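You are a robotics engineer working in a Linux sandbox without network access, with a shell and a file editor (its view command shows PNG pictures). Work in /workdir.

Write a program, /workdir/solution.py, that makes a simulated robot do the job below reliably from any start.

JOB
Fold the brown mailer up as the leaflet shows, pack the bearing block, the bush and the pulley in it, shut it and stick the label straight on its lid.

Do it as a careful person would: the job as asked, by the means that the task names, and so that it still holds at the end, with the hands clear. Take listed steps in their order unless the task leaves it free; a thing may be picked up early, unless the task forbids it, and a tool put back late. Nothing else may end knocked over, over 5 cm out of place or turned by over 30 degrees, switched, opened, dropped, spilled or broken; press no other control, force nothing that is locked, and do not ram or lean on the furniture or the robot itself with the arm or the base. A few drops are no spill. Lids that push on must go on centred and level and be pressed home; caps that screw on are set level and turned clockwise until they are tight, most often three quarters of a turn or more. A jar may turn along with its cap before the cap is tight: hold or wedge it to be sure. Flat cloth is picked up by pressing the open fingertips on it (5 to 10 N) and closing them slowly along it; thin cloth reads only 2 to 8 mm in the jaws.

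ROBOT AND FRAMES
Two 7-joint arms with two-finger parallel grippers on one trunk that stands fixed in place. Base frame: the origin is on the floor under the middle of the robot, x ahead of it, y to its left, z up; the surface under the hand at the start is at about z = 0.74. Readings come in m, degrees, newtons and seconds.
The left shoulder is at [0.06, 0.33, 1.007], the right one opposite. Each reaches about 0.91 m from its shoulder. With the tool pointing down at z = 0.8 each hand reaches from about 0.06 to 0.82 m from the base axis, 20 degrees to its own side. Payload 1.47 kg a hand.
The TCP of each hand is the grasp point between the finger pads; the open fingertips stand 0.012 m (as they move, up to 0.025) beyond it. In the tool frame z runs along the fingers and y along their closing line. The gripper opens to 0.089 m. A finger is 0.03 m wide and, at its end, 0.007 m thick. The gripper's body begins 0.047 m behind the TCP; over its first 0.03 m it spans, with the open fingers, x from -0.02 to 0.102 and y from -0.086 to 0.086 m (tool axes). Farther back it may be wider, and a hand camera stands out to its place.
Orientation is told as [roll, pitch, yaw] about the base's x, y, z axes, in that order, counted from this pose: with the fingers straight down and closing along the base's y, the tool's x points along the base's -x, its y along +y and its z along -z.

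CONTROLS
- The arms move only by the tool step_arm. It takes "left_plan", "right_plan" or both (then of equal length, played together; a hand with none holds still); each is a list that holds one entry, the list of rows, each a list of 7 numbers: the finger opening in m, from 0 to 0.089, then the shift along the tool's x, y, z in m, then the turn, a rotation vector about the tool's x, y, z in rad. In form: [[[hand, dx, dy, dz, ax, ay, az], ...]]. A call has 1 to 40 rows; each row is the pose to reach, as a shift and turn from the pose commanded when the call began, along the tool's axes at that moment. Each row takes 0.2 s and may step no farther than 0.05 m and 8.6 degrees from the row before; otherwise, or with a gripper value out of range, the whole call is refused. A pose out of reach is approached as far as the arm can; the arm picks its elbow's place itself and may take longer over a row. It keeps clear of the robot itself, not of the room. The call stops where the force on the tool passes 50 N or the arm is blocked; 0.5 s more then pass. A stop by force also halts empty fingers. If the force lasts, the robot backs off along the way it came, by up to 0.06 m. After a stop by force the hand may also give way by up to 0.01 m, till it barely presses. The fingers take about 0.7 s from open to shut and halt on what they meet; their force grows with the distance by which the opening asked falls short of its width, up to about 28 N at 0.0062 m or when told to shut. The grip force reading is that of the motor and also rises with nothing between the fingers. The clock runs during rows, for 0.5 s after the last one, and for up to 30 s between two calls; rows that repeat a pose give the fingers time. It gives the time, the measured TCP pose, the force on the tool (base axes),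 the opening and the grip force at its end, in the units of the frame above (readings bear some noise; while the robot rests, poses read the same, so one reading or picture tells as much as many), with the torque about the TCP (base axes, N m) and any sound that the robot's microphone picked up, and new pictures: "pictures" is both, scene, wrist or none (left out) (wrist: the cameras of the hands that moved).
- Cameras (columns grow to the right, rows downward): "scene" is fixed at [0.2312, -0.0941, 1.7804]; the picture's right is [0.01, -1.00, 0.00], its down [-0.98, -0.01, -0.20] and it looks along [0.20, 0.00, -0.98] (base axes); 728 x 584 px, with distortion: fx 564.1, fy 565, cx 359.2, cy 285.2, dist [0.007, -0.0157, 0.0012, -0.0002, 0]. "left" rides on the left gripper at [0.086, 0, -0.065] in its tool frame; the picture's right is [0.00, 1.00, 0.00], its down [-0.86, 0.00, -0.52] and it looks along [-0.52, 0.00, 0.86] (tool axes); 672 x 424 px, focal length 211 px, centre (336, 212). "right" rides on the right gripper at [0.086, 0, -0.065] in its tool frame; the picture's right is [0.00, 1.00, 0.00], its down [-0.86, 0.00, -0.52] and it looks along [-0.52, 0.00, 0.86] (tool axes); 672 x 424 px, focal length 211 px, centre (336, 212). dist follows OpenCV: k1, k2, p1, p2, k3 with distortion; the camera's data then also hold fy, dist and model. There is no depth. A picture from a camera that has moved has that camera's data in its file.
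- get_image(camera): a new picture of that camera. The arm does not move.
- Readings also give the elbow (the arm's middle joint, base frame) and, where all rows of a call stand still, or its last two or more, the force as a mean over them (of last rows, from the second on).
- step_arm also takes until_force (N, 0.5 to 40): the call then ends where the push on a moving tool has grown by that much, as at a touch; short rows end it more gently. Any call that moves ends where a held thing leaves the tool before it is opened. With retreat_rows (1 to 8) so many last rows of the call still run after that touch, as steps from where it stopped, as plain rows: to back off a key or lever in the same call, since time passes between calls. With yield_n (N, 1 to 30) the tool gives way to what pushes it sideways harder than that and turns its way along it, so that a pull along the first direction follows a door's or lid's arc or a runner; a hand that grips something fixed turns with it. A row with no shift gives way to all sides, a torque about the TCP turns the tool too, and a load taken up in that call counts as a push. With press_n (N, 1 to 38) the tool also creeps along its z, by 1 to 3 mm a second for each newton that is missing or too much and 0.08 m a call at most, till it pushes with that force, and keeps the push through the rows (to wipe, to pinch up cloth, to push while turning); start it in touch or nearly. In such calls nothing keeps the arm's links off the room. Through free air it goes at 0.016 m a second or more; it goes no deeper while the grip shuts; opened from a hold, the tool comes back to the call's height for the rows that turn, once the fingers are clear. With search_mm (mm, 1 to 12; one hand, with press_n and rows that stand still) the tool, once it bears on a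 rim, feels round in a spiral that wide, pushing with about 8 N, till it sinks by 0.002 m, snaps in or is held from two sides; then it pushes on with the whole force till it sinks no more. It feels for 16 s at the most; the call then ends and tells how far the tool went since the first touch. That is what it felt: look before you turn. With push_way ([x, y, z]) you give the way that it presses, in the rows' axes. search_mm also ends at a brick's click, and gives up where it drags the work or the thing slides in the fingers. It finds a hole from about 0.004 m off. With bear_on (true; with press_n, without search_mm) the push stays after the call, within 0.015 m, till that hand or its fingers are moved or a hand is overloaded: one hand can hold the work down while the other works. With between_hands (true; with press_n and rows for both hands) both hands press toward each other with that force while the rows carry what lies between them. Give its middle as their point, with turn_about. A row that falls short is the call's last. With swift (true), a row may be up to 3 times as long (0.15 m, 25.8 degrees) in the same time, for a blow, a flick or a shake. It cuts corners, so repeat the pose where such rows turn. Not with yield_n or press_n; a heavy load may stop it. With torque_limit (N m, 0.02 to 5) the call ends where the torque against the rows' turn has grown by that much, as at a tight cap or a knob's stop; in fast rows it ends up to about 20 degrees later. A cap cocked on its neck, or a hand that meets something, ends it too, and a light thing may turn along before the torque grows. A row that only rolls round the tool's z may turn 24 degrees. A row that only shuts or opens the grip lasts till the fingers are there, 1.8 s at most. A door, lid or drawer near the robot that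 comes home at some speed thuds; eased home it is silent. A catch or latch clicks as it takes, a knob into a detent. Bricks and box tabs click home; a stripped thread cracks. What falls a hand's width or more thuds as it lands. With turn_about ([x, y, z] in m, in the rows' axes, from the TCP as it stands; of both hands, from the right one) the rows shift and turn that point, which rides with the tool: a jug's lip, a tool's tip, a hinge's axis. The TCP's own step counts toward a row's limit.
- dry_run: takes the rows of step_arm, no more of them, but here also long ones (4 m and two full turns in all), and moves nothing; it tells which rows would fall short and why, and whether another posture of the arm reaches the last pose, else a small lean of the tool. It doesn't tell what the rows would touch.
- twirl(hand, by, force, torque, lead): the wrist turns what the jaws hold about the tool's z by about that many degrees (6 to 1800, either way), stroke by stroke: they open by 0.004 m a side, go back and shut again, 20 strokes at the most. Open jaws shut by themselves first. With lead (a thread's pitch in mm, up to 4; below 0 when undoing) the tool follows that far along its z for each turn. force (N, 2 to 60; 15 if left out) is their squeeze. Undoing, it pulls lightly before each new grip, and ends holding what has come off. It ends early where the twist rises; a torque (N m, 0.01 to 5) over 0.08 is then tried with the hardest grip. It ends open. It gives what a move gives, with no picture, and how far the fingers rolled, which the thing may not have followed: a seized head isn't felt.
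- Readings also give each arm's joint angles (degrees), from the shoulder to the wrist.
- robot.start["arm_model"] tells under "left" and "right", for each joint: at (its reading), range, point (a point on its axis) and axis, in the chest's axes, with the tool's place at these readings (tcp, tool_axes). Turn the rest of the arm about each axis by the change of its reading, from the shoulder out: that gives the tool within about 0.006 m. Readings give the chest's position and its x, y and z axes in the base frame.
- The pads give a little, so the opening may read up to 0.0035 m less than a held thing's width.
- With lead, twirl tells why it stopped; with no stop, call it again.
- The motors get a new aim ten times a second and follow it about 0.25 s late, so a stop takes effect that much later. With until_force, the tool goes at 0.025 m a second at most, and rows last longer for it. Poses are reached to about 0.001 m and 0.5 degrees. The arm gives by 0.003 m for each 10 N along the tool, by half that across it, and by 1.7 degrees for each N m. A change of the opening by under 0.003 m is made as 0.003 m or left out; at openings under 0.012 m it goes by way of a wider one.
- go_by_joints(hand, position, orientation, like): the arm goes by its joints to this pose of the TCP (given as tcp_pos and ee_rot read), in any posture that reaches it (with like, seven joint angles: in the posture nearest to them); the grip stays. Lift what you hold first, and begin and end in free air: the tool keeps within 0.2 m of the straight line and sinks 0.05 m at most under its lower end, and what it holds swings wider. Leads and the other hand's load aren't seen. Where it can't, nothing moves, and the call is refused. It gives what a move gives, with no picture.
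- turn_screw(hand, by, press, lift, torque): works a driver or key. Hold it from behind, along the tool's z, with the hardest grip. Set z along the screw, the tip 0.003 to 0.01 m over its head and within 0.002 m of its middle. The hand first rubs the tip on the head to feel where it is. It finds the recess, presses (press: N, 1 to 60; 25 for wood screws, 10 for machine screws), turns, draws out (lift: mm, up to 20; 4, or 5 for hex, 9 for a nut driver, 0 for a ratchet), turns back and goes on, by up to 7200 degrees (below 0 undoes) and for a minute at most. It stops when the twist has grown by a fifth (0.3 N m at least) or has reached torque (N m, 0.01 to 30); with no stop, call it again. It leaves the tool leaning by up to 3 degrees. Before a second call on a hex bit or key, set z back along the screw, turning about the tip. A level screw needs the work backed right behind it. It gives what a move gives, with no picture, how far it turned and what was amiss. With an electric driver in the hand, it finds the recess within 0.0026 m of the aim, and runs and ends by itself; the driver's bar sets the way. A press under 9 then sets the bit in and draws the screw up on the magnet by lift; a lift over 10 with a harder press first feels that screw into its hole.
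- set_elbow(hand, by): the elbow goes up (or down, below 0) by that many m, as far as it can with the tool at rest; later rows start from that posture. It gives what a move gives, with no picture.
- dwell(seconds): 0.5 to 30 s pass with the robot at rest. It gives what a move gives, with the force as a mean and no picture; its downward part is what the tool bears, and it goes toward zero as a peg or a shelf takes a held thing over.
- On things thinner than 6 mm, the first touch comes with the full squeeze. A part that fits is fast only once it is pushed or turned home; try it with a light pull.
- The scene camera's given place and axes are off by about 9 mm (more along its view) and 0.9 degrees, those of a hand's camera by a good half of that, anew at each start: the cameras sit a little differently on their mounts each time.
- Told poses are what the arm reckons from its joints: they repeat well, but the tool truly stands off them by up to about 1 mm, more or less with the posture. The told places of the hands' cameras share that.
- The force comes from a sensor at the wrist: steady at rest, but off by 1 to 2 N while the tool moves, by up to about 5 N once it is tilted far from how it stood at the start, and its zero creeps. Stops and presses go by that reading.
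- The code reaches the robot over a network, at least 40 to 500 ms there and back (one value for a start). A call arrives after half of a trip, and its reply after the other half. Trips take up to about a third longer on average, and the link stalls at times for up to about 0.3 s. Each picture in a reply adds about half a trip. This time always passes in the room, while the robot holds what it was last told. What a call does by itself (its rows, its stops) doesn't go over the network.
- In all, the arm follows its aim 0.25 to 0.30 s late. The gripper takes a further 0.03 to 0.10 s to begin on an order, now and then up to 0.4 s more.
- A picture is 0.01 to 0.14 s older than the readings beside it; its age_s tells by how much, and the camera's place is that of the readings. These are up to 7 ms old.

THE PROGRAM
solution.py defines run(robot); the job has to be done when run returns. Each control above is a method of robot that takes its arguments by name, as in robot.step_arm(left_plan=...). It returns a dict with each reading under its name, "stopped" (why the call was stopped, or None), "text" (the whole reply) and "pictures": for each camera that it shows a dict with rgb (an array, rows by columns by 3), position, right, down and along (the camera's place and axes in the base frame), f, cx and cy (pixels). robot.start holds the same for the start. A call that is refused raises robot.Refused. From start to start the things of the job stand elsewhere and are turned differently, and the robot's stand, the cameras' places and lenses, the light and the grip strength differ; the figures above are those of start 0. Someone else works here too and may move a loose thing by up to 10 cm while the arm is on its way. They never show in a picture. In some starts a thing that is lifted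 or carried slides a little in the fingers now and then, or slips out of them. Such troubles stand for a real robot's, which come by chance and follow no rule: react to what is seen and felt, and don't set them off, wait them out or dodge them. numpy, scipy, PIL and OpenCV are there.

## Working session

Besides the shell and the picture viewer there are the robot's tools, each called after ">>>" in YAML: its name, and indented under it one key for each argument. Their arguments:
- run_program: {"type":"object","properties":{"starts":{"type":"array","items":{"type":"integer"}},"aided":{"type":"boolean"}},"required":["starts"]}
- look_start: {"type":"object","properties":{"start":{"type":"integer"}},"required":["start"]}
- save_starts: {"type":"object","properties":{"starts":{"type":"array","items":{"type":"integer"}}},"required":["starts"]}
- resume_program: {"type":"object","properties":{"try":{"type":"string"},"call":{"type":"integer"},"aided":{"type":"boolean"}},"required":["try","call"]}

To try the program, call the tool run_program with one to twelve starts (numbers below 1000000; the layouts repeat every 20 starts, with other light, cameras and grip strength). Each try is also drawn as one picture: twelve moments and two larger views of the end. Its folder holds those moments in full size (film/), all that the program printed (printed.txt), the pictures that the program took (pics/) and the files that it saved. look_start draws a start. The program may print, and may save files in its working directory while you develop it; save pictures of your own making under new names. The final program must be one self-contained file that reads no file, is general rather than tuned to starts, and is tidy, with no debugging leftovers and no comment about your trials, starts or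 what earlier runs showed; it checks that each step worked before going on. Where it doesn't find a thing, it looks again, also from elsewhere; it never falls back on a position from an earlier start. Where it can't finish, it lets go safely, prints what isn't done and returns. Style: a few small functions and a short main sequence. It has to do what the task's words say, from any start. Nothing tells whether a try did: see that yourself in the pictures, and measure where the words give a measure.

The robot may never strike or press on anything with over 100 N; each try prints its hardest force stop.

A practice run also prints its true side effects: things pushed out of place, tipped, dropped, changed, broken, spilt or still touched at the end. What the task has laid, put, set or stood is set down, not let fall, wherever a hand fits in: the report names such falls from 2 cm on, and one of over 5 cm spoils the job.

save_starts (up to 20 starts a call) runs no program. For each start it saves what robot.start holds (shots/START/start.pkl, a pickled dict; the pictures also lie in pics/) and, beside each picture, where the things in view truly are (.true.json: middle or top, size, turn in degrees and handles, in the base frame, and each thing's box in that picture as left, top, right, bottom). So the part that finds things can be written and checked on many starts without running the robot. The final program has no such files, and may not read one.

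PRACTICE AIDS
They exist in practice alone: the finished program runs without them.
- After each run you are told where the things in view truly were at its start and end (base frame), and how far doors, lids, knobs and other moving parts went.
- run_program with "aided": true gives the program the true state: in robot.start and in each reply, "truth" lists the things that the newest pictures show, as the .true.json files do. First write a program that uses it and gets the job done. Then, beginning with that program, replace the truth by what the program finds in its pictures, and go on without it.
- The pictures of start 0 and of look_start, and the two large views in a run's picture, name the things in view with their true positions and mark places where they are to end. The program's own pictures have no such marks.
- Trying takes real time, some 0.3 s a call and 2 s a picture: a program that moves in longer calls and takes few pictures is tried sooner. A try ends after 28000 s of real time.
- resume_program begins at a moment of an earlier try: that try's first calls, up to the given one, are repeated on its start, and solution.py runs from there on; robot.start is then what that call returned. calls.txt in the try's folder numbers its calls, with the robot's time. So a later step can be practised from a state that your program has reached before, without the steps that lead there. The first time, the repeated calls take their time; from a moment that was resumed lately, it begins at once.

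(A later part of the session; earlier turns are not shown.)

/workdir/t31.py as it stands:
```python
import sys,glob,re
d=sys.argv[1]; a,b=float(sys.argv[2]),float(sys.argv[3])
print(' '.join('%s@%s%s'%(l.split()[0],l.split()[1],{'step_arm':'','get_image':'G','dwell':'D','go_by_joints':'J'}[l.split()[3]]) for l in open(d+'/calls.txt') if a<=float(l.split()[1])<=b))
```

>>> run_program:
  starts: [69,65,64,21,35,39]
  aided: true

```text
start 69: the program ran to its end; ended at 1121 s after 463 calls; force stops 6, the hardest at 60 N; side effects: none; picture: runs/152_start69/film.png
truly, at the start (base frame, m): brown mailer middle [0.481, -0.018, 0.741], turned 7.0 degrees; bearing block middle [0.335, 0.265, 0.748], turned -49.0 degrees; brown mailer inside top [0.48, -0.014, 0.743], turned 7.0 degrees; bush middle [0.349, 0.419, 0.748], turned -90.0 degrees; pulley middle [0.576, 0.288, 0.748], turned -41.0 degrees; label middle [0.31, -0.226, 0.815], turned -118.0 degrees; brown mailer front wall middle [0.491, -0.102, 0.741], turned to 0.0 degrees (shut 90.0, open 0.0); brown mailer left front ear middle [0.373, -0.115, 0.741], turned to -0.0 degrees (shut 90.0, open 0.0); brown mailer left outer wall middle [0.352, -0.033, 0.741], turned to -0.0 degrees (shut 90.0, open 0.0); label feeder middle [0.354, -0.25, 0.777], turned -118.0 degrees; brown mailer left wall top middle [0.317, -0.037, 0.741], turned to 0.0 degrees (shut 90.0, open 0.0); brown mailer tuck flap middle [0.451, 0.23, 0.741], turned to -0.0 degrees (shut 90.0, open 0.0); brown mailer right front ear middle [0.609, -0.087, 0.741], turned to -0.0 degrees (shut 90.0, open 0.0); brown mailer back wall middle [0.47, 0.067, 0.741], turned to -0.0 degrees (shut 90.0, open 0.0); brown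 mailer left back ear middle [0.353, 0.052, 0.741], turned to 0.0 degrees (shut 90.0, open 0.0); brown mailer right outer wall middle [0.61, -0.002, 0.741], turned to -0.0 degrees (shut 90.0, open 0.0)
truly, at the end (base frame, m): brown mailer middle [0.517, 0.224, 0.741], turned 79.0 degrees; bearing block middle [0.54, 0.27, 0.751], turned -27.0 degrees; brown mailer inside top [0.513, 0.224, 0.743], turned 79.0 degrees; bush middle [0.494, 0.229, 0.751], turned -71.0 degrees; pulley middle [0.521, 0.166, 0.751], turned -55.0 degrees; label middle [0.31, -0.226, 0.815], turned -118.0 degrees; brown mailer right lid wing middle [0.509, 0.323, 0.854], turned to 66.7 degrees (shut 90.0, open 0.0); brown mailer tuck flap middle [0.501, 0.227, 0.9], turned to 101.6 degrees (shut 90.0, open 0.0); brown mailer lid middle [0.469, 0.233, 0.857], turned to 7.3 degrees (shut 90.0, open 0.0); brown mailer right wall top middle [0.536, 0.317, 0.804], turned to 93.6 degrees (shut 90.0, open 0.0); brown mailer right outer wall middle [0.536, 0.32, 0.773], turned to 89.6 degrees (shut 90.0, open 0.0); brown mailer right inner wall middle [0.535, 0.313, 0.773], turned to 85.8 degrees (shut 90.0, open 0.0); brown mailer right front ear middle [0.566, 0.311, 0.772], turned to 89.5 degrees (shut 90.0, open 0.0); brown mailer back wall middle [0.464, 0.234, 0.773], turned to 89.2 degrees (shut 90.0, open 0.0); brown mailer left lid wing middle [0.475, 0.144, 0.854], turned to 91.1 degrees (shut 90.0, open 0.0); brown mailer left wall top middle [0.499, 0.13, 0.805], turned to 84.3 degrees (shut 90.0, open 0.0)
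truly, parts that move: brown mailer front wall turns from 90 (shut) to 0 (open) degrees: 0 at the start, 0 to 140.6 on the way, 89.7 at the end; brown mailer left front ear turns from 90 (shut) to 0 (open) degrees: -0 at the start, -8.7 to 164.7 on the way, 89.5 at the end; brown mailer left outer wall turns from 90 (shut) to 0 (open) degrees: -0 at the start, -0.1 to 90.5 on the way, 89.6 at the end; brown mailer left wall top turns from 90 (shut) to 0 (open) degrees: 0 at the start, -0.6 to 86.4 on the way, 84.3 at the end; brown mailer tuck flap turns from 90 (shut) to 0 (open) degrees: -0 at the start, -0 to 170.4 on the way, 101.6 at the end; brown mailer right front ear turns from 90 (shut) to 0 (open) degrees: -0 at the start, -8.7 to 163.2 on the way, 89.5 at the end; brown mailer back wall turns from 90 (shut) to 0 (open) degrees: -0 at the start, -0 to 142.8 on the way, 89.2 at the end; brown mailer left back ear turns from 90 (shut) to 0 (open) degrees: 0 at the start, -13.9 to 164.8 on the way, 89.5 at the end
survey err [-0.1  1. ] -0.1 [0.88, 0.91, 0.86, 0.84, 0.89, 0.9] [ 4.6  4.8  3.  -0.2  0.4  0.3] [-2.5  3.3  1.4 -0.   0.3  0.2]
90 t=192 LOOK inspect<stand_walls [0.61, 0.63] BAD at [463. 160.  90.] tilt 25 err [ 1.2 -4.9  0.3] fw=27/32 bw=28/1
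lock a side wall: the arm was stopped: stopped in row 7 (right hand): the force on the tool passed its limit at 50 N (the readings are from after the stop); the commanded pose is now the measured one
319 t=739 LOOK confirm<carry_home [0.4, 0.2] BAD at [471.  165.   92.9] tilt 0 err [11.3 -0.4  0.6] rR=90/85 rL=90/87 iwR=90/94
the mailer has moved
knock [471.  165.   92.9] -> [471.  165.   92.9] wanted [509.  178.2  60. ]
   back [471.  165.   92.9] wanted [469.  163.2  90. ]
shut the lid: the arm was stopped: stopped in row 10 (left hand): the force on the tool passed its limit at 55 N (the readings are from after the stop); the commanded pose is now the measured one
shut the lid: the arm was stopped: stopped in row 10 (left hand): the force on the tool passed its limit at 56 N (the readings are from after the stop); the commanded pose is now the measured one
shut the lid: the arm was stopped: stopped in row 10 (left hand): the force on the tool passed its limit at 58 N (the readings are from after the stop); the commanded pose is now the measured one
shut the lid: the arm was stopped: stopped in row 10 (left hand): the force on the tool passed its limit at 56 N (the readings are from after the stop); the commanded pose is now the measured one
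shut the lid: the arm was stopped: stopped in row 10 (left hand): the force on the tool passed its limit at 60 N (the readings are from after the stop); the commanded pose is now the measured one
Gave up: could not shut the lid. Not done: shut the lid, stick the label on.
steps intplac@42 thecrea@58 bacwall@90 frowall@118 earin@131 earin@146 sidwall@161 sidwall@203 beabloc@246 thebush@267 thepull@287 thetuck@324 thewing@337 thewing@350 thelid@364 end@463
label [-481.2  117.6] yaw -17 [0.815, 0.816]

start 65: the program ran to its end; ended at 907 s after 436 calls; force stops 0; side effects: none; picture: runs/152_start65/film.png
truly, at the start (base frame, m): brown mailer middle [0.485, -0.012, 0.741], turned -73.0 degrees; bearing block middle [0.387, 0.309, 0.748], turned -117.0 degrees; brown mailer inside top [0.489, -0.011, 0.743], turned -73.0 degrees; bush middle [0.554, 0.287, 0.748], turned 137.0 degrees; pulley middle [0.643, 0.234, 0.748], turned -88.0 degrees; label middle [0.573, -0.361, 0.815], turned -52.0 degrees; brown mailer left inner wall middle [0.427, 0.178, 0.741], turned to 0.0 degrees (shut 90.0, open 0.0); brown mailer left wall top middle [0.437, 0.145, 0.741], turned to 0.0 degrees (shut 90.0, open 0.0); brown mailer left back ear middle [0.531, 0.126, 0.741], turned to 0.0 degrees (shut 90.0, open 0.0); brown mailer left outer wall middle [0.447, 0.112, 0.741], turned to -0.0 degrees (shut 90.0, open 0.0); brown mailer left lid wing middle [0.615, 0.142, 0.741], turned to 0.0 degrees (shut 90.0, open 0.0); brown mailer left front ear middle [0.37, 0.077, 0.741], turned to -0.0 degrees (shut 90.0, open 0.0); brown mailer right front ear middle [0.439, -0.15, 0.741], turned to -0.0 degrees (shut 90.0, open 0.0); brown mailer front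 wall middle [0.403, -0.037, 0.741], turned to 0.0 degrees (shut 90.0, open 0.0); brown mailer back wall middle [0.567, 0.012, 0.741], turned to -0.0 degrees (shut 90.0, open 0.0); brown mailer right outer wall middle [0.523, -0.137, 0.741], turned to -0.0 degrees (shut 90.0, open 0.0)
truly, at the end (base frame, m): label middle [0.47, 0.088, 0.804], turned -91.0 degrees; brown mailer right wall top middle [0.471, 0.167, 0.805], turned to 87.2 degrees (shut 90.0, open 0.0); brown mailer left wall top middle [0.47, -0.024, 0.805], turned to 86.1 degrees (shut 90.0, open 0.0); brown mailer right outer wall middle [0.471, 0.17, 0.773], turned to 89.6 degrees (shut 90.0, open 0.0); brown mailer left outer wall middle [0.47, -0.027, 0.773], turned to 89.6 degrees (shut 90.0, open 0.0); brown mailer right lid wing middle [0.469, 0.158, 0.779], turned to 91.3 degrees (shut 90.0, open 0.0); brown mailer left lid wing middle [0.469, -0.015, 0.779], turned to 91.1 degrees (shut 90.0, open 0.0); brown mailer right inner wall middle [0.471, 0.163, 0.774], turned to 92.2 degrees (shut 90.0, open 0.0); brown mailer left inner wall middle [0.47, -0.02, 0.774], turned to 93.3 degrees (shut 90.0, open 0.0); brown mailer lid middle [0.47, 0.072, 0.802], turned to 91.3 degrees (shut 90.0, open 0.0); brown mailer front wall middle [0.525, 0.071, 0.773], turned to 89.2 degrees (shut 90.0, open 0.0); brown mailer back wall middle [0.417, 0.072, 0.773], turned to 91.2 degrees (shut 90.0, open 0.0); label feeder middle [0.612, -0.33, 0.777], turned -52.0 degrees; leaflet middle [0.931, -0.093, 0.873], turned -87.0 degrees
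truly, parts that move: brown mailer left inner wall turns from 90 (shut) to 0 (open) degrees: 0 at the start, 0 to 132.1 on the way, 93.3 at the end; brown mailer left wall top turns from 90 (shut) to 0 (open) degrees: 0 at the start, -0.6 to 91.7 on the way, 86.1 at the end; brown mailer left back ear turns from 90 (shut) to 0 (open) degrees: 0 at the start, -18.3 to 167 on the way, 89.5 at the end; brown mailer left outer wall turns from 90 (shut) to 0 (open) degrees: -0 at the start, -0.4 to 90.5 on the way, 89.6 at the end; brown mailer left lid wing turns from 90 (shut) to 0 (open) degrees: 0 at the start, -8.9 to 172 on the way, 91.1 at the end; brown mailer left front ear turns from 90 (shut) to 0 (open) degrees: -0 at the start, -8.2 to 160 on the way, 89.5 at the end; brown mailer right front ear turns from 90 (shut) to 0 (open) degrees: -0 at the start, -1 to 163.8 on the way, 89.5 at the end; brown mailer front wall turns from 90 (shut) to 0 (open) degrees: 0 at the start, -0.1 to 140.4 on the way, 89.2 at the end
survey err [-0.9 -1.4] 0.2 [0.86, 0.89, 0.79, 0.77, 0.83, 0.86] [ 0.8 -2.5  8.3 -0.1  0.4  0.2] [ 4.8 -4.3 -1.4  0.1  0.   0.5]
136 t=317 LOOK confirm<hold [0.72] BAD at [467.   70.   91.1] tilt 0 err [-1.2  2.6  0.7] fw=75/76 bw=74/77 feL=84/86 beL=87/86
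295 t=606 LOOK confirm<carry_home [0.35, 0.12] BAD at [467.   71.   91.1] tilt 0 err [ 8.4 -0.5  1. ] rR=90/87
the mailer has moved
knock [467.   71.   91.1] -> [467.   71.   91.1] wanted [510.   86.9  60. ]
   back [467.   71.   91.1] wanted [470.   71.9  90. ]
knock [467.   71.   91.7] -> [439.   62.  119.9] wanted [440.   61.9 120. ]
   back [470.   72.   89.4] wanted [470.   71.9  90. ]
The mailer is folded, packed, shut and labelled.
steps intplac@43 thecrea@59 bacwall@90 frowall@103 earin@116 earin@131 sidwall@146 sidwall@191 beabloc@222 thebush@242 thepull@262 thetuck@300 thewing@313 thewing@326 thelid@339 thelid@367 labon@396 end@436
label [16.   0.2] yaw -0 [0.802, 0.806]

start 64: the program ran to its end; ended at 1016 s after 456 calls; force stops 0; side effects: none; picture: runs/152_start64/film.png
truly, at the start (base frame, m): brown mailer middle [0.404, 0.135, 0.741], turned -104.0 degrees; bearing block middle [0.618, 0.259, 0.748], turned -12.0 degrees; brown mailer inside top [0.407, 0.134, 0.743], turned -104.0 degrees; bush middle [0.514, 0.471, 0.748], turned -173.0 degrees; pulley middle [0.353, 0.366, 0.748], turned 162.0 degrees; label middle [0.559, -0.231, 0.815], turned -73.0 degrees; brown mailer right back ear middle [0.457, -0.001, 0.741], turned to 0.0 degrees (shut 90.0, open 0.0); brown mailer right lid wing middle [0.542, -0.013, 0.741], turned to 0.0 degrees (shut 90.0, open 0.0); brown mailer right outer wall middle [0.373, 0.008, 0.741], turned to -0.0 degrees (shut 90.0, open 0.0); brown mailer back wall middle [0.487, 0.114, 0.741], turned to -0.0 degrees (shut 90.0, open 0.0); brown mailer right wall top middle [0.364, -0.026, 0.741], turned to 0.0 degrees (shut 90.0, open 0.0); brown mailer right inner wall middle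 [0.356, -0.059, 0.741], turned to 0.0 degrees (shut 90.0, open 0.0); brown mailer lid middle [0.568, 0.094, 0.741], turned to -0.0 degrees (shut 90.0, open 0.0); brown mailer right front ear middle [0.294, 0.039, 0.741], turned to -0.0 degrees (shut 90.0, open 0.0); brown mailer left inner wall middle [0.451, 0.328, 0.741], turned to 0.0 degrees (shut 90.0, open 0.0); brown mailer left wall top middle [0.443, 0.295, 0.741], turned to 0.0 degrees (shut 90.0, open 0.0)
truly, at the end (base frame, m): label middle [0.47, 0.193, 0.804], turned -90.0 degrees; brown mailer right wall top middle [0.47, 0.271, 0.805], turned to 89.8 degrees (shut 90.0, open 0.0); brown mailer right outer wall middle [0.47, 0.274, 0.773], turned to 89.6 degrees (shut 90.0, open 0.0); brown mailer right lid wing middle [0.469, 0.262, 0.779], turned to 91.7 degrees (shut 90.0, open 0.0); brown mailer right inner wall middle [0.47, 0.267, 0.774], turned to 89.6 degrees (shut 90.0, open 0.0); brown mailer left wall top middle [0.469, 0.08, 0.805], turned to 84.1 degrees (shut 90.0, open 0.0); brown mailer left outer wall middle [0.469, 0.077, 0.773], turned to 89.6 degrees (shut 90.0, open 0.0); brown mailer left inner wall middle [0.469, 0.084, 0.774], turned to 95.2 degrees (shut 90.0, open 0.0); brown mailer lid middle [0.469, 0.175, 0.802], turned to 91.3 degrees (shut 90.0, open 0.0); brown mailer front wall middle [0.524, 0.175, 0.773], turned to 89.2 degrees (shut 90.0, open 0.0); brown mailer back wall middle [0.416, 0.176, 0.773], turned to 91.2 degrees (shut 90.0, open 0.0); label feeder middle [0.607, -0.217, 0.777], turned -73.0 degrees
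truly, parts that move: brown mailer right back ear turns from 90 (shut) to 0 (open) degrees: 0 at the start, -18.2 to 163.4 on the way, 89.5 at the end; brown mailer right lid wing turns from 90 (shut) to 0 (open) degrees: 0 at the start, -1.2 to 172 on the way, 91.7 at the end; brown mailer right outer wall turns from 90 (shut) to 0 (open) degrees: -0 at the start, -0.1 to 90.4 on the way, 89.6 at the end; brown mailer back wall turns from 90 (shut) to 0 (open) degrees: -0 at the start, -0 to 144.2 on the way, 91.2 at the end; brown mailer right wall top turns from 90 (shut) to 0 (open) degrees: 0 at the start, -0.3 to 91.7 on the way, 89.8 at the end; brown mailer right inner wall turns from 90 (shut) to 0 (open) degrees: 0 at the start, 0 to 131.1 on the way, 89.6 at the end; brown mailer lid turns from 90 (shut) to 0 (open) degrees: -0 at the start, -6.6 to 91.5 on the way, 91.3 at the end; brown mailer right front ear turns from 90 (shut) to 0 (open) degrees: -0 at the start, -1 to 165.3 on the way, 89.5 at the end
survey err [-0.3 -1.4] 0.3 [0.8, 0.86, 0.77, 0.69, 0.85, 0.82] [ 1.6  2.6  1.4  0.4  0.  -0.2] [ 3.6 -0.9 -0.7 -0.2  0.2 -0.4]
knock [467.  170.   91.7] -> [509.  190.   60.1] wanted [510.  191.5  60. ]
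317 t=690 LOOK confirm<carry_home [0.16, 0.25] BAD at [509.  190.   60.1] tilt 0 err [-0.6 -0.9 -0.1] rR=90/85 rL=90/86 iwR=90/94 iwL=90/93
   back [469. 176.  90.] wanted [470.  176.5  90. ]
knock [468. 175.  90.] -> [439.  166.  120.2] wanted [440.  166.5 120. ]
   back [470.  175.   89.4] wanted [470.  176.5  90. ]
The mailer is folded, packed, shut and labelled.
steps intplac@43 thecrea@66 bacwall@98 frowall@111 earin@124 earin@139 sidwall@154 sidwall@199 beabloc@229 thebush@257 thepull@277 thetuck@321 thewing@334 thewing@347 thelid@360 thelid@388 labon@416 end@456
label [18.   0.2] yaw 1 [0.802, 0.806]

start 21: the program ran to its end; ended at 901 s after 435 calls; force stops 0; side effects: none; picture: runs/152_start21/film.png
truly, at the start (base frame, m): brown mailer middle [0.484, -0.053, 0.741], turned 29.0 degrees; bearing block middle [0.358, 0.299, 0.748], turned 106.0 degrees; brown mailer inside top [0.482, -0.049, 0.743], turned 29.0 degrees; bush middle [0.582, 0.371, 0.748], turned 116.0 degrees; pulley middle [0.556, 0.282, 0.748], turned 98.0 degrees; label middle [0.542, -0.422, 0.815], turned -76.0 degrees; brown mailer left front ear middle [0.421, -0.184, 0.741], turned to -0.0 degrees (shut 90.0, open 0.0); brown mailer right lid wing middle [0.497, 0.149, 0.741], turned to 0.0 degrees (shut 90.0, open 0.0); brown mailer left outer wall middle [0.37, -0.116, 0.741], turned to -0.0 degrees (shut 90.0, open 0.0); brown mailer left wall top middle [0.34, -0.133, 0.741], turned to -0.0 degrees (shut 90.0, open 0.0); brown mailer front wall middle [0.525, -0.127, 0.741], turned to 0.0 degrees (shut 90.0, open 0.0); brown mailer left inner wall middle [0.31, -0.15, 0.741], turned to 0.0 degrees (shut 90.0, open 0.0); brown mailer right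 back ear middle [0.546, 0.078, 0.741], turned to 0.0 degrees (shut 90.0, open 0.0); brown mailer left back ear middle [0.339, -0.037, 0.741], turned to 0.0 degrees (shut 90.0, open 0.0); brown mailer right inner wall middle [0.657, 0.044, 0.741], turned to 0.0 degrees (shut 90.0, open 0.0); brown mailer tuck flap middle [0.362, 0.165, 0.741], turned to -0.0 degrees (shut 90.0, open 0.0)
truly, at the end (base frame, m): label middle [0.47, 0.011, 0.804], turned -90.0 degrees; brown mailer left wall top middle [0.468, -0.104, 0.805], turned to 87.3 degrees (shut 90.0, open 0.0); brown mailer right wall top middle [0.469, 0.086, 0.805], turned to 85.2 degrees (shut 90.0, open 0.0); brown mailer left outer wall middle [0.468, -0.107, 0.773], turned to 89.6 degrees (shut 90.0, open 0.0); brown mailer right outer wall middle [0.469, 0.09, 0.773], turned to 89.6 degrees (shut 90.0, open 0.0); brown mailer left lid wing middle [0.467, -0.096, 0.779], turned to 91.1 degrees (shut 90.0, open 0.0); brown mailer left inner wall middle [0.468, -0.1, 0.774], turned to 92.0 degrees (shut 90.0, open 0.0); brown mailer right lid wing middle [0.468, 0.078, 0.779], turned to 89.3 degrees (shut 90.0, open 0.0); brown mailer right inner wall middle [0.469, 0.082, 0.774], turned to 94.1 degrees (shut 90.0, open 0.0); brown mailer lid middle [0.468, -0.009, 0.802], turned to 91.4 degrees (shut 90.0, open 0.0); brown mailer front wall middle [0.523, -0.009, 0.773], turned to 89.3 degrees (shut 90.0, open 0.0); brown mailer back wall middle [0.415, -0.009, 0.773], turned to 91.1 degrees (shut 90.0, open 0.0); label feeder middle [0.591, -0.41, 0.777], turned -76.0 degrees; leaflet middle [0.878, 0.047, 0.873], turned -86.0 degrees
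truly, parts that move: brown mailer left front ear turns from 90 (shut) to 0 (open) degrees: -0 at the start, -6.7 to 164.2 on the way, 89.5 at the end; brown mailer right lid wing turns from 90 (shut) to 0 (open) degrees: 0 at the start, 0 to 172 on the way, 89.3 at the end; brown mailer left outer wall turns from 90 (shut) to 0 (open) degrees: -0 at the start, -0.5 to 90.4 on the way, 89.6 at the end; brown mailer left wall top turns from 90 (shut) to 0 (open) degrees: -0 at the start, -0.7 to 94.3 on the way, 87.3 at the end; brown mailer front wall turns from 90 (shut) to 0 (open) degrees: 0 at the start, 0 to 139.7 on the way, 89.3 at the end; brown mailer left inner wall turns from 90 (shut) to 0 (open) degrees: 0 at the start, 0 to 133.5 on the way, 92 at the end; brown mailer right back ear turns from 90 (shut) to 0 (open) degrees: 0 at the start, -14.8 to 163.5 on the way, 89.5 at the end; brown mailer left back ear turns from 90 (shut) to 0 (open) degrees: 0 at the start, -14.8 to 165.1 on the way, 89.5 at the end
survey err [0.2 0.2] -0.2 [0.9, 0.85, 0.81, 0.82, 0.88, 0.85] [-3.6 -1.7 -9.6 -0.1 -0.  -0.3] [-2.8 -0.4  8.9 -0.1  0.2 -0.1]
287 t=583 LOOK confirm<carry_home [0.16, 0.11] BAD at [474.   -2.   88.9] tilt 0 err [0.1 0.2 0.2] rL=90/86 iwL=90/93
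knock [474.   -2.   88.9] -> [510.    5.   60.1] wanted [510.   5.  60.]
295 t=603 LOOK confirm<carry_home [0.16, 0.22] BAD at [510.    5.   60.1] tilt 0 err [ 0.5  0.8 -0.5] rL=90/86 iwL=90/93
   back [471. -10.  90.] wanted [470. -10.  90.]
356 t=769 LOOK confirm<carry_home [0.19, 0.22] BAD at [470.  -10.   89.4] tilt 0 err [ 0.7 -1.   0. ] rL=90/86 iwL=90/94
knock [470.  -10.   89.4] -> [439.  -20.  119.9] wanted [440. -20. 120.]
   back [469.   -9.   89.4] wanted [470. -10.  90.]
The mailer is folded, packed, shut and labelled.
steps intplac@37 thecrea@52 bacwall@83 frowall@96 earin@109 earin@124 sidwall@140 sidwall@183 beabloc@215 thebush@235 thepull@255 thetuck@299 thewing@312 thewing@325 thelid@338 thelid@368 labon@395 end@435
label [20.  -0.8] yaw 1 [0.802, 0.806]

start 35: the program ran to its end; ended at 967 s after 453 calls; force stops 1, the hardest at 53 N; side effects: none; picture: runs/152_start35/film.png
truly, at the start (base frame, m): brown mailer middle [0.573, 0.14, 0.741], turned -176.0 degrees; bearing block middle [0.442, 0.297, 0.748], turned 139.0 degrees; brown mailer inside top [0.573, 0.136, 0.743], turned -176.0 degrees; bush middle [0.389, 0.485, 0.748], turned -39.0 degrees; pulley middle [0.536, 0.415, 0.748], turned -47.0 degrees; label middle [0.417, -0.259, 0.815], turned -124.0 degrees; brown mailer right lid wing middle [0.475, -0.037, 0.741], turned to 0.0 degrees (shut 90.0, open 0.0); brown mailer lid middle [0.585, -0.029, 0.741], turned to -0.0 degrees (shut 90.0, open 0.0); brown mailer back wall middle [0.579, 0.055, 0.741], turned to -0.0 degrees (shut 90.0, open 0.0); brown mailer right back ear middle [0.461, 0.048, 0.741], turned to 0.0 degrees (shut 90.0, open 0.0); brown mailer tuck flap middle [0.591, -0.109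, 0.741], turned to -0.0 degrees (shut 90.0, open 0.0); brown mailer right outer wall middle [0.443, 0.131, 0.741], turned to -0.0 degrees (shut 90.0, open 0.0); brown mailer left lid wing middle [0.695, -0.021, 0.741], turned to 0.0 degrees (shut 90.0, open 0.0); brown mailer right wall top middle [0.409, 0.128, 0.741], turned to 0.0 degrees (shut 90.0, open 0.0); brown mailer left back ear middle [0.698, 0.065, 0.741], turned to 0.0 degrees (shut 90.0, open 0.0); brown mailer right inner wall middle [0.374, 0.126, 0.741], turned to 0.0 degrees (shut 90.0, open 0.0)
truly, at the end (base frame, m): label middle [0.47, 0.147, 0.804], turned -91.0 degrees; brown mailer right wall top middle [0.47, 0.223, 0.805], turned to 84.6 degrees (shut 90.0, open 0.0); brown mailer left wall top middle [0.469, 0.032, 0.805], turned to 85.3 degrees (shut 90.0, open 0.0); brown mailer right outer wall middle [0.47, 0.226, 0.773], turned to 89.6 degrees (shut 90.0, open 0.0); brown mailer left outer wall middle [0.469, 0.029, 0.773], turned to 89.6 degrees (shut 90.0, open 0.0); brown mailer right lid wing middle [0.469, 0.214, 0.779], turned to 91.6 degrees (shut 90.0, open 0.0); brown mailer left lid wing middle [0.468, 0.041, 0.779], turned to 91.3 degrees (shut 90.0, open 0.0); brown mailer right inner wall middle [0.47, 0.219, 0.774], turned to 94.8 degrees (shut 90.0, open 0.0); brown mailer left inner wall middle [0.469, 0.036, 0.774], turned to 94.0 degrees (shut 90.0, open 0.0); brown mailer lid middle [0.469, 0.127, 0.802], turned to 91.3 degrees (shut 90.0, open 0.0); brown mailer front wall middle [0.524, 0.127, 0.773], turned to 89.2 degrees (shut 90.0, open 0.0); brown mailer back wall middle [0.416, 0.128, 0.773], turned to 91.2 degrees (shut 90.0, open 0.0); label feeder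 middle [0.458, -0.287, 0.777], turned -124.0 degrees; leaflet middle [0.905, 0.229, 0.873], turned -89.0 degrees
truly, parts that move: brown mailer right lid wing turns from 90 (shut) to 0 (open) degrees: 0 at the start, 0 to 172 on the way, 91.6 at the end; brown mailer lid turns from 90 (shut) to 0 (open) degrees: -0 at the start, -9 to 91.4 on the way, 91.3 at the end; brown mailer back wall turns from 90 (shut) to 0 (open) degrees: -0 at the start, -0 to 144.3 on the way, 91.2 at the end; brown mailer right back ear turns from 90 (shut) to 0 (open) degrees: 0 at the start, -18.5 to 165.2 on the way, 89.5 at the end; brown mailer tuck flap turns from 90 (shut) to 0 (open) degrees: -0 at the start, -0 to 115.8 on the way, 88.3 at the end; brown mailer right outer wall turns from 90 (shut) to 0 (open) degrees: -0 at the start, -0.1 to 90.4 on the way, 89.6 at the end; brown mailer left lid wing turns from 90 (shut) to 0 (open) degrees: 0 at the start, -10.1 to 172 on the way, 91.3 at the end; brown mailer right wall top turns from 90 (shut) to 0 (open) degrees: 0 at the start, -0.4 to 88.5 on the way, 84.6 at the end
survey err [-0.2 -0.2] 0.1 [0.86, 0.92, 0.87, 0.86, 0.88, 0.91] [-1.7 -0.4  2.6 -0.3 -0.4  0.2] [  7.3  -1.9 -15.    0.1  -0.1  -0.3]
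85 t=174 LOOK inspect<stand_walls [0.51, 0.54] BAD at [465.  125.   90.6] tilt 24 err [-0.8 -4.   0.1] fw=25/81 bw=28/1
lock a side wall: the arm was stopped: stopped in row 8 (right hand): the force on the tool passed its limit at 53 N (the readings are from after the stop); the commanded pose is now the measured one
311 t=656 LOOK confirm<carry_home [0.45, 0.25] BAD at [465. 122.  90.] tilt 0 err [8.7 0.6 0.4] rR=90/86 rL=90/86 iwL=90/94
the mailer has moved
knock [465. 122.  90.] -> [465. 122.  90.] wanted [510.  143.2  60. ]
   back [465. 122.  90.] wanted [470.  128.2  90. ]
knock [464. 122.  90.] -> [439.  117.  119.9] wanted [440.  118.2 120. ]
   back [470.  127.   89.4] wanted [470.  128.2  90. ]
The mailer is folded, packed, shut and labelled.
steps intplac@31 thecrea@54 bacwall@85 frowall@99 earin@112 earin@127 sidwall@142 sidwall@187 beabloc@230 thebush@258 thepull@279 thetuck@317 thewing@330 thewing@343 thelid@356 thelid@385 labon@413 end@453
label [20.  -0.8] yaw -0 [0.802, 0.806]

start 39: the program ran to its end; ended at 949 s after 440 calls; force stops 0; side effects: none; picture: runs/152_start39/film.png
truly, at the start (base frame, m): brown mailer middle [0.647, -0.042, 0.741], turned 120.0 degrees; bearing block middle [0.566, 0.269, 0.748], turned 114.0 degrees; brown mailer inside top [0.644, -0.044, 0.743], turned 120.0 degrees; bush middle [0.539, 0.378, 0.748], turned 115.0 degrees; pulley middle [0.692, 0.225, 0.748], turned -62.0 degrees; label middle [0.595, -0.381, 0.815], turned -84.0 degrees; brown mailer tuck flap middle [0.431, -0.166, 0.741], turned to -0.0 degrees (shut 90.0, open 0.0); brown mailer lid middle [0.5, -0.126, 0.741], turned to -0.0 degrees (shut 90.0, open 0.0); brown mailer right lid wing middle [0.445, -0.031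, 0.741], turned to 0.0 degrees (shut 90.0, open 0.0); brown mailer back wall middle [0.573, -0.085, 0.741], turned to -0.0 degrees (shut 90.0, open 0.0); brown mailer left lid wing middle [0.555, -0.222, 0.741], turned to 0.0 degrees (shut 90.0, open 0.0); brown mailer right inner wall middle [0.549, 0.131, 0.741], turned to 0.0 degrees (shut 90.0, open 0.0); brown mailer right back ear middle [0.515, 0.019, 0.741], turned to 0.0 degrees (shut 90.0, open 0.0); brown mailer right wall top middle [0.566, 0.101, 0.741], turned to 0.0 degrees (shut 90.0, open 0.0); brown mailer left back ear middle [0.633, -0.187, 0.741], turned to 0.0 degrees (shut 90.0, open 0.0); brown mailer right outer wall middle [0.583, 0.071, 0.741], turned to -0.0 degrees (shut 90.0, open 0.0)
truly, at the end (base frame, m): label middle [0.536, 0.029, 0.804], turned -91.0 degrees; brown mailer right wall top middle [0.535, 0.105, 0.805], turned to 85.1 degrees (shut 90.0, open 0.0); brown mailer left wall top middle [0.534, -0.086, 0.805], turned to 88.1 degrees (shut 90.0, open 0.0); brown mailer right outer wall middle [0.535, 0.108, 0.773], turned to 89.6 degrees (shut 90.0, open 0.0); brown mailer left outer wall middle [0.534, -0.089, 0.773], turned to 89.6 degrees (shut 90.0, open 0.0); brown mailer right lid wing middle [0.534, 0.096, 0.779], turned to 91.4 degrees (shut 90.0, open 0.0); brown mailer left lid wing middle [0.532, -0.077, 0.779], turned to 91.8 degrees (shut 90.0, open 0.0); brown mailer right inner wall middle [0.535, 0.101, 0.774], turned to 94.2 degrees (shut 90.0, open 0.0); brown mailer left inner wall middle [0.534, -0.082, 0.774], turned to 91.3 degrees (shut 90.0, open 0.0); brown mailer lid middle [0.534, 0.009, 0.802], turned to 91.4 degrees (shut 90.0, open 0.0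); brown mailer front wall middle [0.589, 0.009, 0.773], turned to 89.2 degrees (shut 90.0, open 0.0); label feeder middle [0.645, -0.376, 0.777], turned -84.0 degrees; brown mailer back wall middle [0.481, 0.01, 0.773], turned to 91.2 degrees (shut 90.0, open 0.0)
truly, parts that move: brown mailer tuck flap turns from 90 (shut) to 0 (open) degrees: -0 at the start, -0 to 116.3 on the way, 88.2 at the end; brown mailer lid turns from 90 (shut) to 0 (open) degrees: -0 at the start, -7 to 91.4 on the way, 91.4 at the end; brown mailer right lid wing turns from 90 (shut) to 0 (open) degrees: 0 at the start, 0 to 172 on the way, 91.4 at the end; brown mailer back wall turns from 90 (shut) to 0 (open) degrees: -0 at the start, -0.1 to 145.1 on the way, 91.2 at the end; brown mailer left lid wing turns from 90 (shut) to 0 (open) degrees: 0 at the start, -8.3 to 172 on the way, 91.8 at the end; brown mailer right inner wall turns from 90 (shut) to 0 (open) degrees: 0 at the start, 0 to 131 on the way, 94.2 at the end; brown mailer right back ear turns from 90 (shut) to 0 (open) degrees: 0 at the start, -20.5 to 164.2 on the way, 89.5 at the end; brown mailer right wall top turns from 90 (shut) to 0 (open) degrees: 0 at the start, -0.1 to 88 on the way, 85.1 at the end
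survey err [0.6 0.1] -0.0 [0.71, 0.7, 0.75, 0.69, 0.84, 0.71] [-0.4  2.8  0.2 -0.  -0.2  0.2] [-2.3  1.   1.5  0.5  0.4 -0.2]
77 t=150 LOOK inspect<stand_walls [0.44, 0.33] BAD at [527.   8.  90.] tilt 25 err [-0.7 -8.3 -0. ] fw=32/81 bw=29/1
91 t=199 LOOK inspect<stand [0.75, 0.83] BAD at [531.    7.   87.1] tilt 0 err [ 0.4 -0.9  0.1] fw=31/31 bw=69/79 beR=0/-9 beL=0/-9
301 t=646 LOOK confirm<carry_home [0.29, 0.27] BAD at [531.    6.   87.7] tilt 0 err [9.5 0.  0.4] rL=90/86 iwL=90/93
the mailer has moved
knock [531.    6.   87.7] -> [531.    6.   87.7] wanted [575.   24.7  60. ]
   back [531.    6.   87.7] wanted [535.    9.7  90. ]
knock [529.    6.   87.7] -> [504.    1.  119.9] wanted [505.   -0.3 120. ]
   back [534.    9.   89.4] wanted [535.    9.7  90. ]
The mailer is folded, packed, shut and labelled.
steps intplac@32 thecrea@47 bacwall@77 frowall@104 earin@117 earin@132 sidwall@148 sidwall@192 beabloc@220 thebush@248 thepull@268 thetuck@306 thewing@319 thewing@332 thelid@345 thelid@373 labon@400 end@440
label [20.  -1.8] yaw -0 [0.802, 0.806]
```

```bash
cd /workdir; awk '/===== bend the tuck/{a=1} a' runs/152_start69/log.txt | cut -c1-190 | grep -v "stand_back\|back_off" | sed -n 1,62p
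```

```text
===== bend the tuck 324
325 t=754 hold_top<bend l tip [103.9  -0.2] 67.2 err [ 0.2 -0.2 -1. ] F [-0.  -0.4] 0.6 op 23.9 q3 -25 q7 -49 
326 t=756 hold_top<bend l tip [104.4   0.1] 56.3 err [-0.4 -5.7  9.7] F [-0.9 -2.4] 17.5 op 26.5 q3 -25 q7 -52 
327 t=756 LOOK confirm<hold_top [0.73]  at [471.  165.   92.9] tilt 0 err [ 1.1 -0.4 -0.3] rL=90/87
328 t=766 bend_tuck<bend r tip [61.7 52.6] 202.2 err [-0.3  0.6  0.2] F [-0.3 -0.8] -0.1 op 5.2 q3 -19 q7 -151 
329 t=771 bend_tuck<bend r tip [62.1 23.3] 152.7 err [ 0.1 -0.1  0.2] F [-1.2 -2.2] -0.2 op 3.1 q3 -13 q7 -35 
330 t=775 bend_tuck<bend r tip [169.4  22.9] 183.7 err [-0.6  0.3 -0.3] F [-0.4 -1. ] -0.1 op 23.9 q3 -23 q7 -89 
334 t=784 LOOK inspect<bend [0.83, 0.82]  at [471.  165.   92.9] tilt 0 err [ 1.2 -0.3 -0.2] t=60/62 rR=90/85 rL=90/87
335 t=790 angle_on_lid<bend r tip [ 89.4 -39.3] 225.2 err [-0.6  0.7  0.2] F [-0.5 -0.2] 0.3 op 88.9 q3 -15 q7 35 
337 t=794 angle_on_lid<bend r tip [217.1  -9.6] 170.0 err [0.2 0.4 0. ] F [ 0.1 -0.2] 0.7 op 88.9 q3 -22 q7 119 
===== bend the wing 337
338 t=798 hold_top<bend l tip [103.8   0.4] 68.7 err [0.1 0.4 0.4] F [-0.  -0.3] 0.3 op 23.7 q3 -32 q7 -49 
339 t=800 hold_top<bend l tip [104.3   0.5] 56.2 err [-0.6 -5.3  9.6] F [-2.  -3.1] 18.0 op 26.0 q3 -31 q7 -53 
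340 t=800 LOOK confirm<hold_top [0.78]  at [471.  165.   92.9] tilt 0 err [ 1.3 -0.1 -0.1] t=64/-99 rL=90/87
341 t=809 bend_wing<bend r tip [133.1 107.1] 108.1 err [0.1 0.1 0.1] F [ 0.  -0.4] 0.4 op 56.4 q3 -12 q7 -145 
342 t=814 bend_wing<bend r tip [54.4 52.1] 109.4 err [ 1.4 -0.9  1.4] F [ 4.2 -0.8] 1.9 op 8.3 q3 -13 q7 -139 
343 t=817 bend_wing<bend r tip [175.2  50.4] 142.9 err [ 0.4  1.  -0.1] F [-0.5 -0.3] 0.4 op 55.9 q3 -20 q7 -137 
347 t=825 LOOK inspect<bend [0.83, 0.77]  at [471.  166.   92.9] tilt 0 err [ 0.8  0.7 -0.3] t=64/61 rR=90/85 rL=90/87 wR=94/92
348 t=831 angle_on_lid<bend r tip [ 89.  -39.4] 225.1 err [-1.   0.6  0.1] F [-0.3 -0.1] 0.3 op 88.9 q3 -13 q7 36 
350 t=835 angle_on_lid<bend r tip [217.3  -9.8] 169.8 err [-0.1  0.5 -0.2] F [ 0.2 -0.1] 0.1 op 88.9 q3 -21 q7 120 
===== bend the wing 350
351 t=840 hold_top<bend r tip [103.6   0.4] 67.9 err [-0.1  0.4 -0.4] F [-0.1  0.2] 0.2 op 23.7 q3 -8 q7 -28 
352 t=842 hold_top<bend r tip [104.5   0.4] 56.1 err [-4.6 -5.8 13.9] F [-2.5 -3.4] 16.8 op 26.5 q3 -7 q7 -33 
353 t=842 LOOK confirm<hold_top [0.78]  at [470.  166.   92.9] tilt 0 err [ 0.5 -0.4 -0.3] t=64/-99 rR=90/85 iwR=90/95 wR=92/92
354 t=850 bend_wing<bend l tip [133.1 107.6] 108.8 err [0.1 0.6 0.8] F [0.  0.2] 0.0 op 55.6 q3 -75 q7 -156 
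355 t=856 bend_wing<bend l tip [55.4 52.2] 109.5 err [ 2.4 -0.8  1.5] F [ 3.7 -1.5] 1.3 op 8.1 q3 -64 q7 -151 
356 t=859 bend_wing<bend l tip [174.9  49.5] 143.5 err [0.1 0.2 0.5] F [-0.3  0. ] -0.1 op 55.6 q3 -68 q7 -156 
361 t=870 LOOK inspect<bend [0.8, 0.65]  at [459.  187.   95.8] tilt 0 err [ 0.6  0.4 -0.1] t=64/58 rR=90/85 rL=90/87 wR=94/92 wL=92/66
362 t=876 angle_on_lid<bend l tip [ 89.8 -39.6] 225.0 err [-0.2  0.4  0. ] F [-0.9 -0.5] 0.3 op 88.9 q3 0 q7 12 
364 t=880 angle_on_lid<bend l tip [159.5 -36. ] 169.6 err [-0.2 -0.1 -0.4] F [-0.6 -0.4] -0.2 op 88.9 q3 1 q7 88 
===== shut the lid 364
365 t=884 hold_top<close r tip [103.1   0.3] 68.1 err [-0.6  0.3 -0.2] F [-0.1 -0.2] -0.4 op 23.9 q3 -8 q7 -26 
366 t=887 hold_top<close r tip [104.1   0.5] 56.2 err [-4.9 -5.9 14.2] F [-3.5 -3. ] 17.3 op 26.8 q3 -7 q7 -32 
367 t=887 LOOK confirm<hold_top [0.75]  at [459.  187.   95.8] tilt 0 err [0.6 0.4 0.2] t=64/-99 rR=90/85 rL=90/87 iwR=90/95 wR=93/92 wL=67/66
368 t=891 close_lid<close l tip [-0.  22.4] 156.7 err [-0.   0.7  0.4] F [-0.6 -0.3] 0.5 op 88.9 q3 25 q7 123 
369 t=894 close_lid<close l tip [ -2.7 -41.3] 140.6 err [-2.7  4.1 10.6] F [ 7.9 18.7] 27.8 op 91.3 q3 27 q7 122 
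370 t=897 close_lid<close l tip [ -1.2 -13.9] 107.9 err [-1.2  3.3 -0.5] F [-1.   3.9] 0.5 op 54.9 q3 23 q7 111 
371 t=900 close_lid<close l tip [ -0.5 -27.1] 100.4 err [-0.5  2.4 14.9] F [ 8.1 20.9] 38.1 op 39.5 q3 22 q7 111 
372 t=902 close_lid<close l tip [ -0.4 -40.3] 106.3 err [0. 0. 0.] F [-1.2  2.8] 4.5 op 46.3 q3 22 q7 126 stopped in row 10 (left hand): the force on the tool passed its limit at 55 N (the r
377 t=909 LOOK inspect<shut [1.07, 0.81]  at [509.  246.   84.9] tilt 0 err [ 1.2 -0.7  0. ] l=4/7 t=90/93 rL=90/94 iwL=90/86 wR=93/92 wL=-4/67
378 t=916 carry_home<bring_home l tip [114.3 -10.3] 33.3 err [-0.  -0.3 -0. ] F [-0.   0.1] 0.3 op 0.0 q3 3 q7 -55 
378 t=916 carry_home<bring_home r tip [114.4  -9.8] 32.9 err [ 0.1  0.2 -0.5] F [-0.1 -0.4] -0.3 op 0.0 q3 -3 q7 -40 
380 t=916 LOOK confirm<carry_home [0.37, 0.4]  at [509.  246.   84.9] tilt 0 err [ 1.7 -0.7  0.2] t=93/-99 rR=90/85 rL=90/94 iwR=90/94 iwL=90/86 wR=74/-99 wL=-4/-99
381 t=924 carry_home<bring_home l tip [94.3 39. ] 129.3 err [ 0.2 -0.2 -0. ] F [-0.2 -0.2] 0.2 op 0.0 q3 3 q7 -50 
381 t=924 carry_home<bring_home r tip [267.    7.9] 129.3 err [-0.5  0.2 -0. ] F [-0.2 -0.1] -0.3 op 0.0 q3 -12 q7 -36 
384 t=928 LOOK inspect<bring_home [0.72, 0.72]  at [469. 163.  90.] tilt 0 err [ 1.4 -0.1 -0.1] t=97/93 rR=90/85 rL=90/94 iwL=90/86 wR=109/92 wL=134/67
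385 t=934 hold_top<close r tip [103.3   0.5] 68.1 err [-0.4  0.5 -0.2] F [-0.  -0.1] -0.4 op 23.9 q3 -6 q7 -27 
386 t=936 hold_top<close r tip [104.3   0.3] 56.1 err [-5.1 -5.5 13.7] F [-3.6 -2.4] 17.5 op 26.5 q3 -5 q7 -33 
387 t=936 LOOK confirm<hold_top [0.66]  at [469. 163.  90.] tilt 0 err [ 1.3  0.1 -0.4] l=4/8 t=97/93 rR=90/86 iwR=90/94 wR=109/92 wL=133/67
388 t=940 close_lid<close l tip [ 0.  22.6] 156.5 err [0.  1.  0.3] F [-0.5  0.2] 0.1 op 88.9 q3 35 q7 113 
389 t=944 close_lid<close l tip [ -0.5 -44.1] 133.2 err [-0.5  1.3  3.2] F [1.4 8. ] 10.2 op 89.7 q3 40 q7 122 
390 t=947 close_lid<close l tip [  0.5 -17.5] 109.1 err [ 0.5 -0.4  0.7] F [0.5 0.1] 2.2 op 28.3 q3 38 q7 116 
391 t=950 close_lid<close l tip [ -2.5 -27.7] 100.0 err [-2.5  1.8 14.5] F [ 4.7 15.8] 35.3 op 40.8 q3 35 q7 115 
392 t=953 close_lid<close l tip [ -2.5 -40.1] 105.1 err [0. 0. 0.] F [1.5 6.9] 10.3 op 48.1 q3 40 q7 122 stopped in row 10 (left hand): the force on the tool passed its limit at 56 N (the re
397 t=959 LOOK inspect<shut [0.92, 0.73]  at [519.  224.   80.8] tilt 0 err [ 0.5  0.9 -0.5] t=100/99 rL=90/94 iwL=90/86 wR=184/92 wL=133/67
398 t=966 carry_home<bring_home l tip [113.8 -10. ] 33.2 err [-0.5  0.  -0.2] F [0.2 0.4] -0.1 op 0.0 q3 26 q7 -45 
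398 t=966 carry_home<bring_home r tip [114.2  -9.2] 32.4 err [-0.1  0.8 -0.9] F [-0.1 -0.1] 0.1 op 0.0 q3 -2 q7 -42 
400 t=966 LOOK confirm<carry_home [0.29, 0.46]  at [519.  224.   80.8] tilt 0 err [-1.4  0.  -0.4] t=99/-99 rR=90/85 rL=90/94 iwR=90/94 iwL=90/86 wR=183/-99 wL=115/-99
401 t=974 carry_home<bring_home l tip [113.8  59.7] 129.3 err [-0.   0.2 -0. ] F [-0.   0.3] -0.3 op 0.0 q3 28 q7 -46 
401 t=974 carry_home<bring_home r tip [243.7   0.1] 129.5 err [-0.4  1.   0.2] F [-0.1 -0.5] 0.2 op 0.0 q3 -9 q7 -36 
404 t=978 LOOK inspect<bring_home [0.85, 0.78]  at [469. 162.  90.] tilt 0 err [ 0.5  0.7 -0.3] t=108/-99 rR=90/85 rL=90/94 iwL=90/86 wR=184/92 wL=192/67
405 t=984 hold_top<close r tip [103.3   0.3] 67.8 err [-0.4  0.3 -0.4] F [ 0.1 -0.1] 0.0 op 24.4 q3 -5 q7 -27 
```

```bash
cd /workdir; grep -E "^(34[3-6]|35[6-9]|36[01]) " runs/152_start69/log.txt | cut -c1-220; python3 t31.py runs/152_start69 840 882; ls runs/152_start69/pics | grep png | awk '$1>="395" && $1<="425"' | tr '\n' ' '; for f in runs/1[2-5]*_start*/log.txt; do awk -v f=$(echo $f | cut -d/ -f2) '/===== bend the wing/{n++} n==2&&/bend_wing/{s=s" q3="$(NF-2)} n==2&&/LOOK inspect/{l=$0; sub(/.*wL=/,"wL=",l); s=s" "l} /===== shut/{if(n==2&&!p){print f,s; p=1}; n=9}' $f; done
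```

```text
343 t=817 bend_wing<bend r tip [175.2  50.4] 142.9 err [ 0.4  1.  -0.1] F [-0.5 -0.3] 0.4 op 55.9 q3 -20 q7 -137 
344 t=819 back_off<stand_back l tip [141.    0.6] 100.7 err [-0.1  0.1  0.7] F [-0.5 -0.1] 0.1 op 23.7 q3 -34 q7 -47 
345 t=825 stand_back<inspect l tip [182.9 -28.9] 170.0 err [ 0.4 -0.1  0. ] F [0.3 0.1] 0.1 op 88.4 q3 -21 q7 89 
345 t=825 stand_back<inspect r tip [216.8  -9.5] 170.5 err [-0.3  0.1  0.5] F [0.2 0. ] 0.3 op 88.9 q3 -24 q7 119 
356 t=859 bend_wing<bend l tip [174.9  49.5] 143.5 err [0.1 0.2 0.5] F [-0.3  0. ] -0.1 op 55.6 q3 -68 q7 -156 
357 t=861 back_off<stand_back r tip [141.8   1.6] 99.9 err [-0.2  0.4 -0.1] F [ 0.1 -0.7] 0.0 op 23.7 q3 -10 q7 -26 
358 t=867 stand_back<inspect l tip [182.9 -28.3] 169.7 err [ 0.5 -0.2 -0.3] F [-0.2 -0.2] -0.4 op 88.9 q3 -107 q7 40 
358 t=867 stand_back<inspect r tip [217.3  -9.9] 169.8 err [ 0.1  0.5 -0.2] F [ 0.4 -0.5] 0.0 op 88.9 q3 -25 q7 119 
361 t=870 LOOK inspect<bend [0.8, 0.65]  at [459.  187.   95.8] tilt 0 err [ 0.6  0.4 -0.1] t=64/58 rR=90/85 rL=90/87 wR=94/92 wL=92/66
352@842.0 353@842.4G 354@850.5 355@856.1 356@858.9 357@860.7 358@866.6 359@870.0J 360@870.4G 361@870.9G 362@875.7 363@876.1G 364@879.8
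395_left.png 396_right.png 398_right.png 402_left.png 410_left.png 411_right.png 413_left.png 417_left.png 122_start21  q3=-29 q3=-26 q3=-34 wL=89/91
122_start22  q3=-82 q3=-89 q3=-84 wL=90/92
122_start29  q3=-76 q3=-88 q3=-96 wL=93/91
122_start31  q3=-57 q3=-55 q3=-66 wL=90/92
122_start33  q3=-52 q3=-45 q3=-53 wL=86/91
123_start24  q3=-57 q3=-50 q3=-58 wL=90/92
123_start28  q3=-78 q3=-102 q3=-98 wL=87/92
123_start32  q3=-52 q3=-44 q3=-57 wL=88/91
123_start34  q3=-72 q3=-87 q3=-79 wL=84/91
123_start35  q3=-72 q3=-85 q3=-83 wL=87/92
123_start38  q3=-92 q3=-97 q3=-88 wL=84/91
123_start39  q3=-30 q3=-22 q3=-29 wL=91/91
132_start57  q3=-94 q3=-98 q3=-91 wL=90/91
152_start21  q3=-1 q3=6 q3=-5 wL=91/89
152_start35  q3=-41 q3=-32 q3=-40 wL=88/92
152_start39  q3=2 q3=8 q3=0 wL=92/92
152_start64  q3=-13 q3=-5 q3=-13 wL=91/92
152_start65  q3=-48 q3=-39 q3=-48 wL=77/91
152_start69  q3=-75 q3=-64 q3=-68 wL=92/66
```

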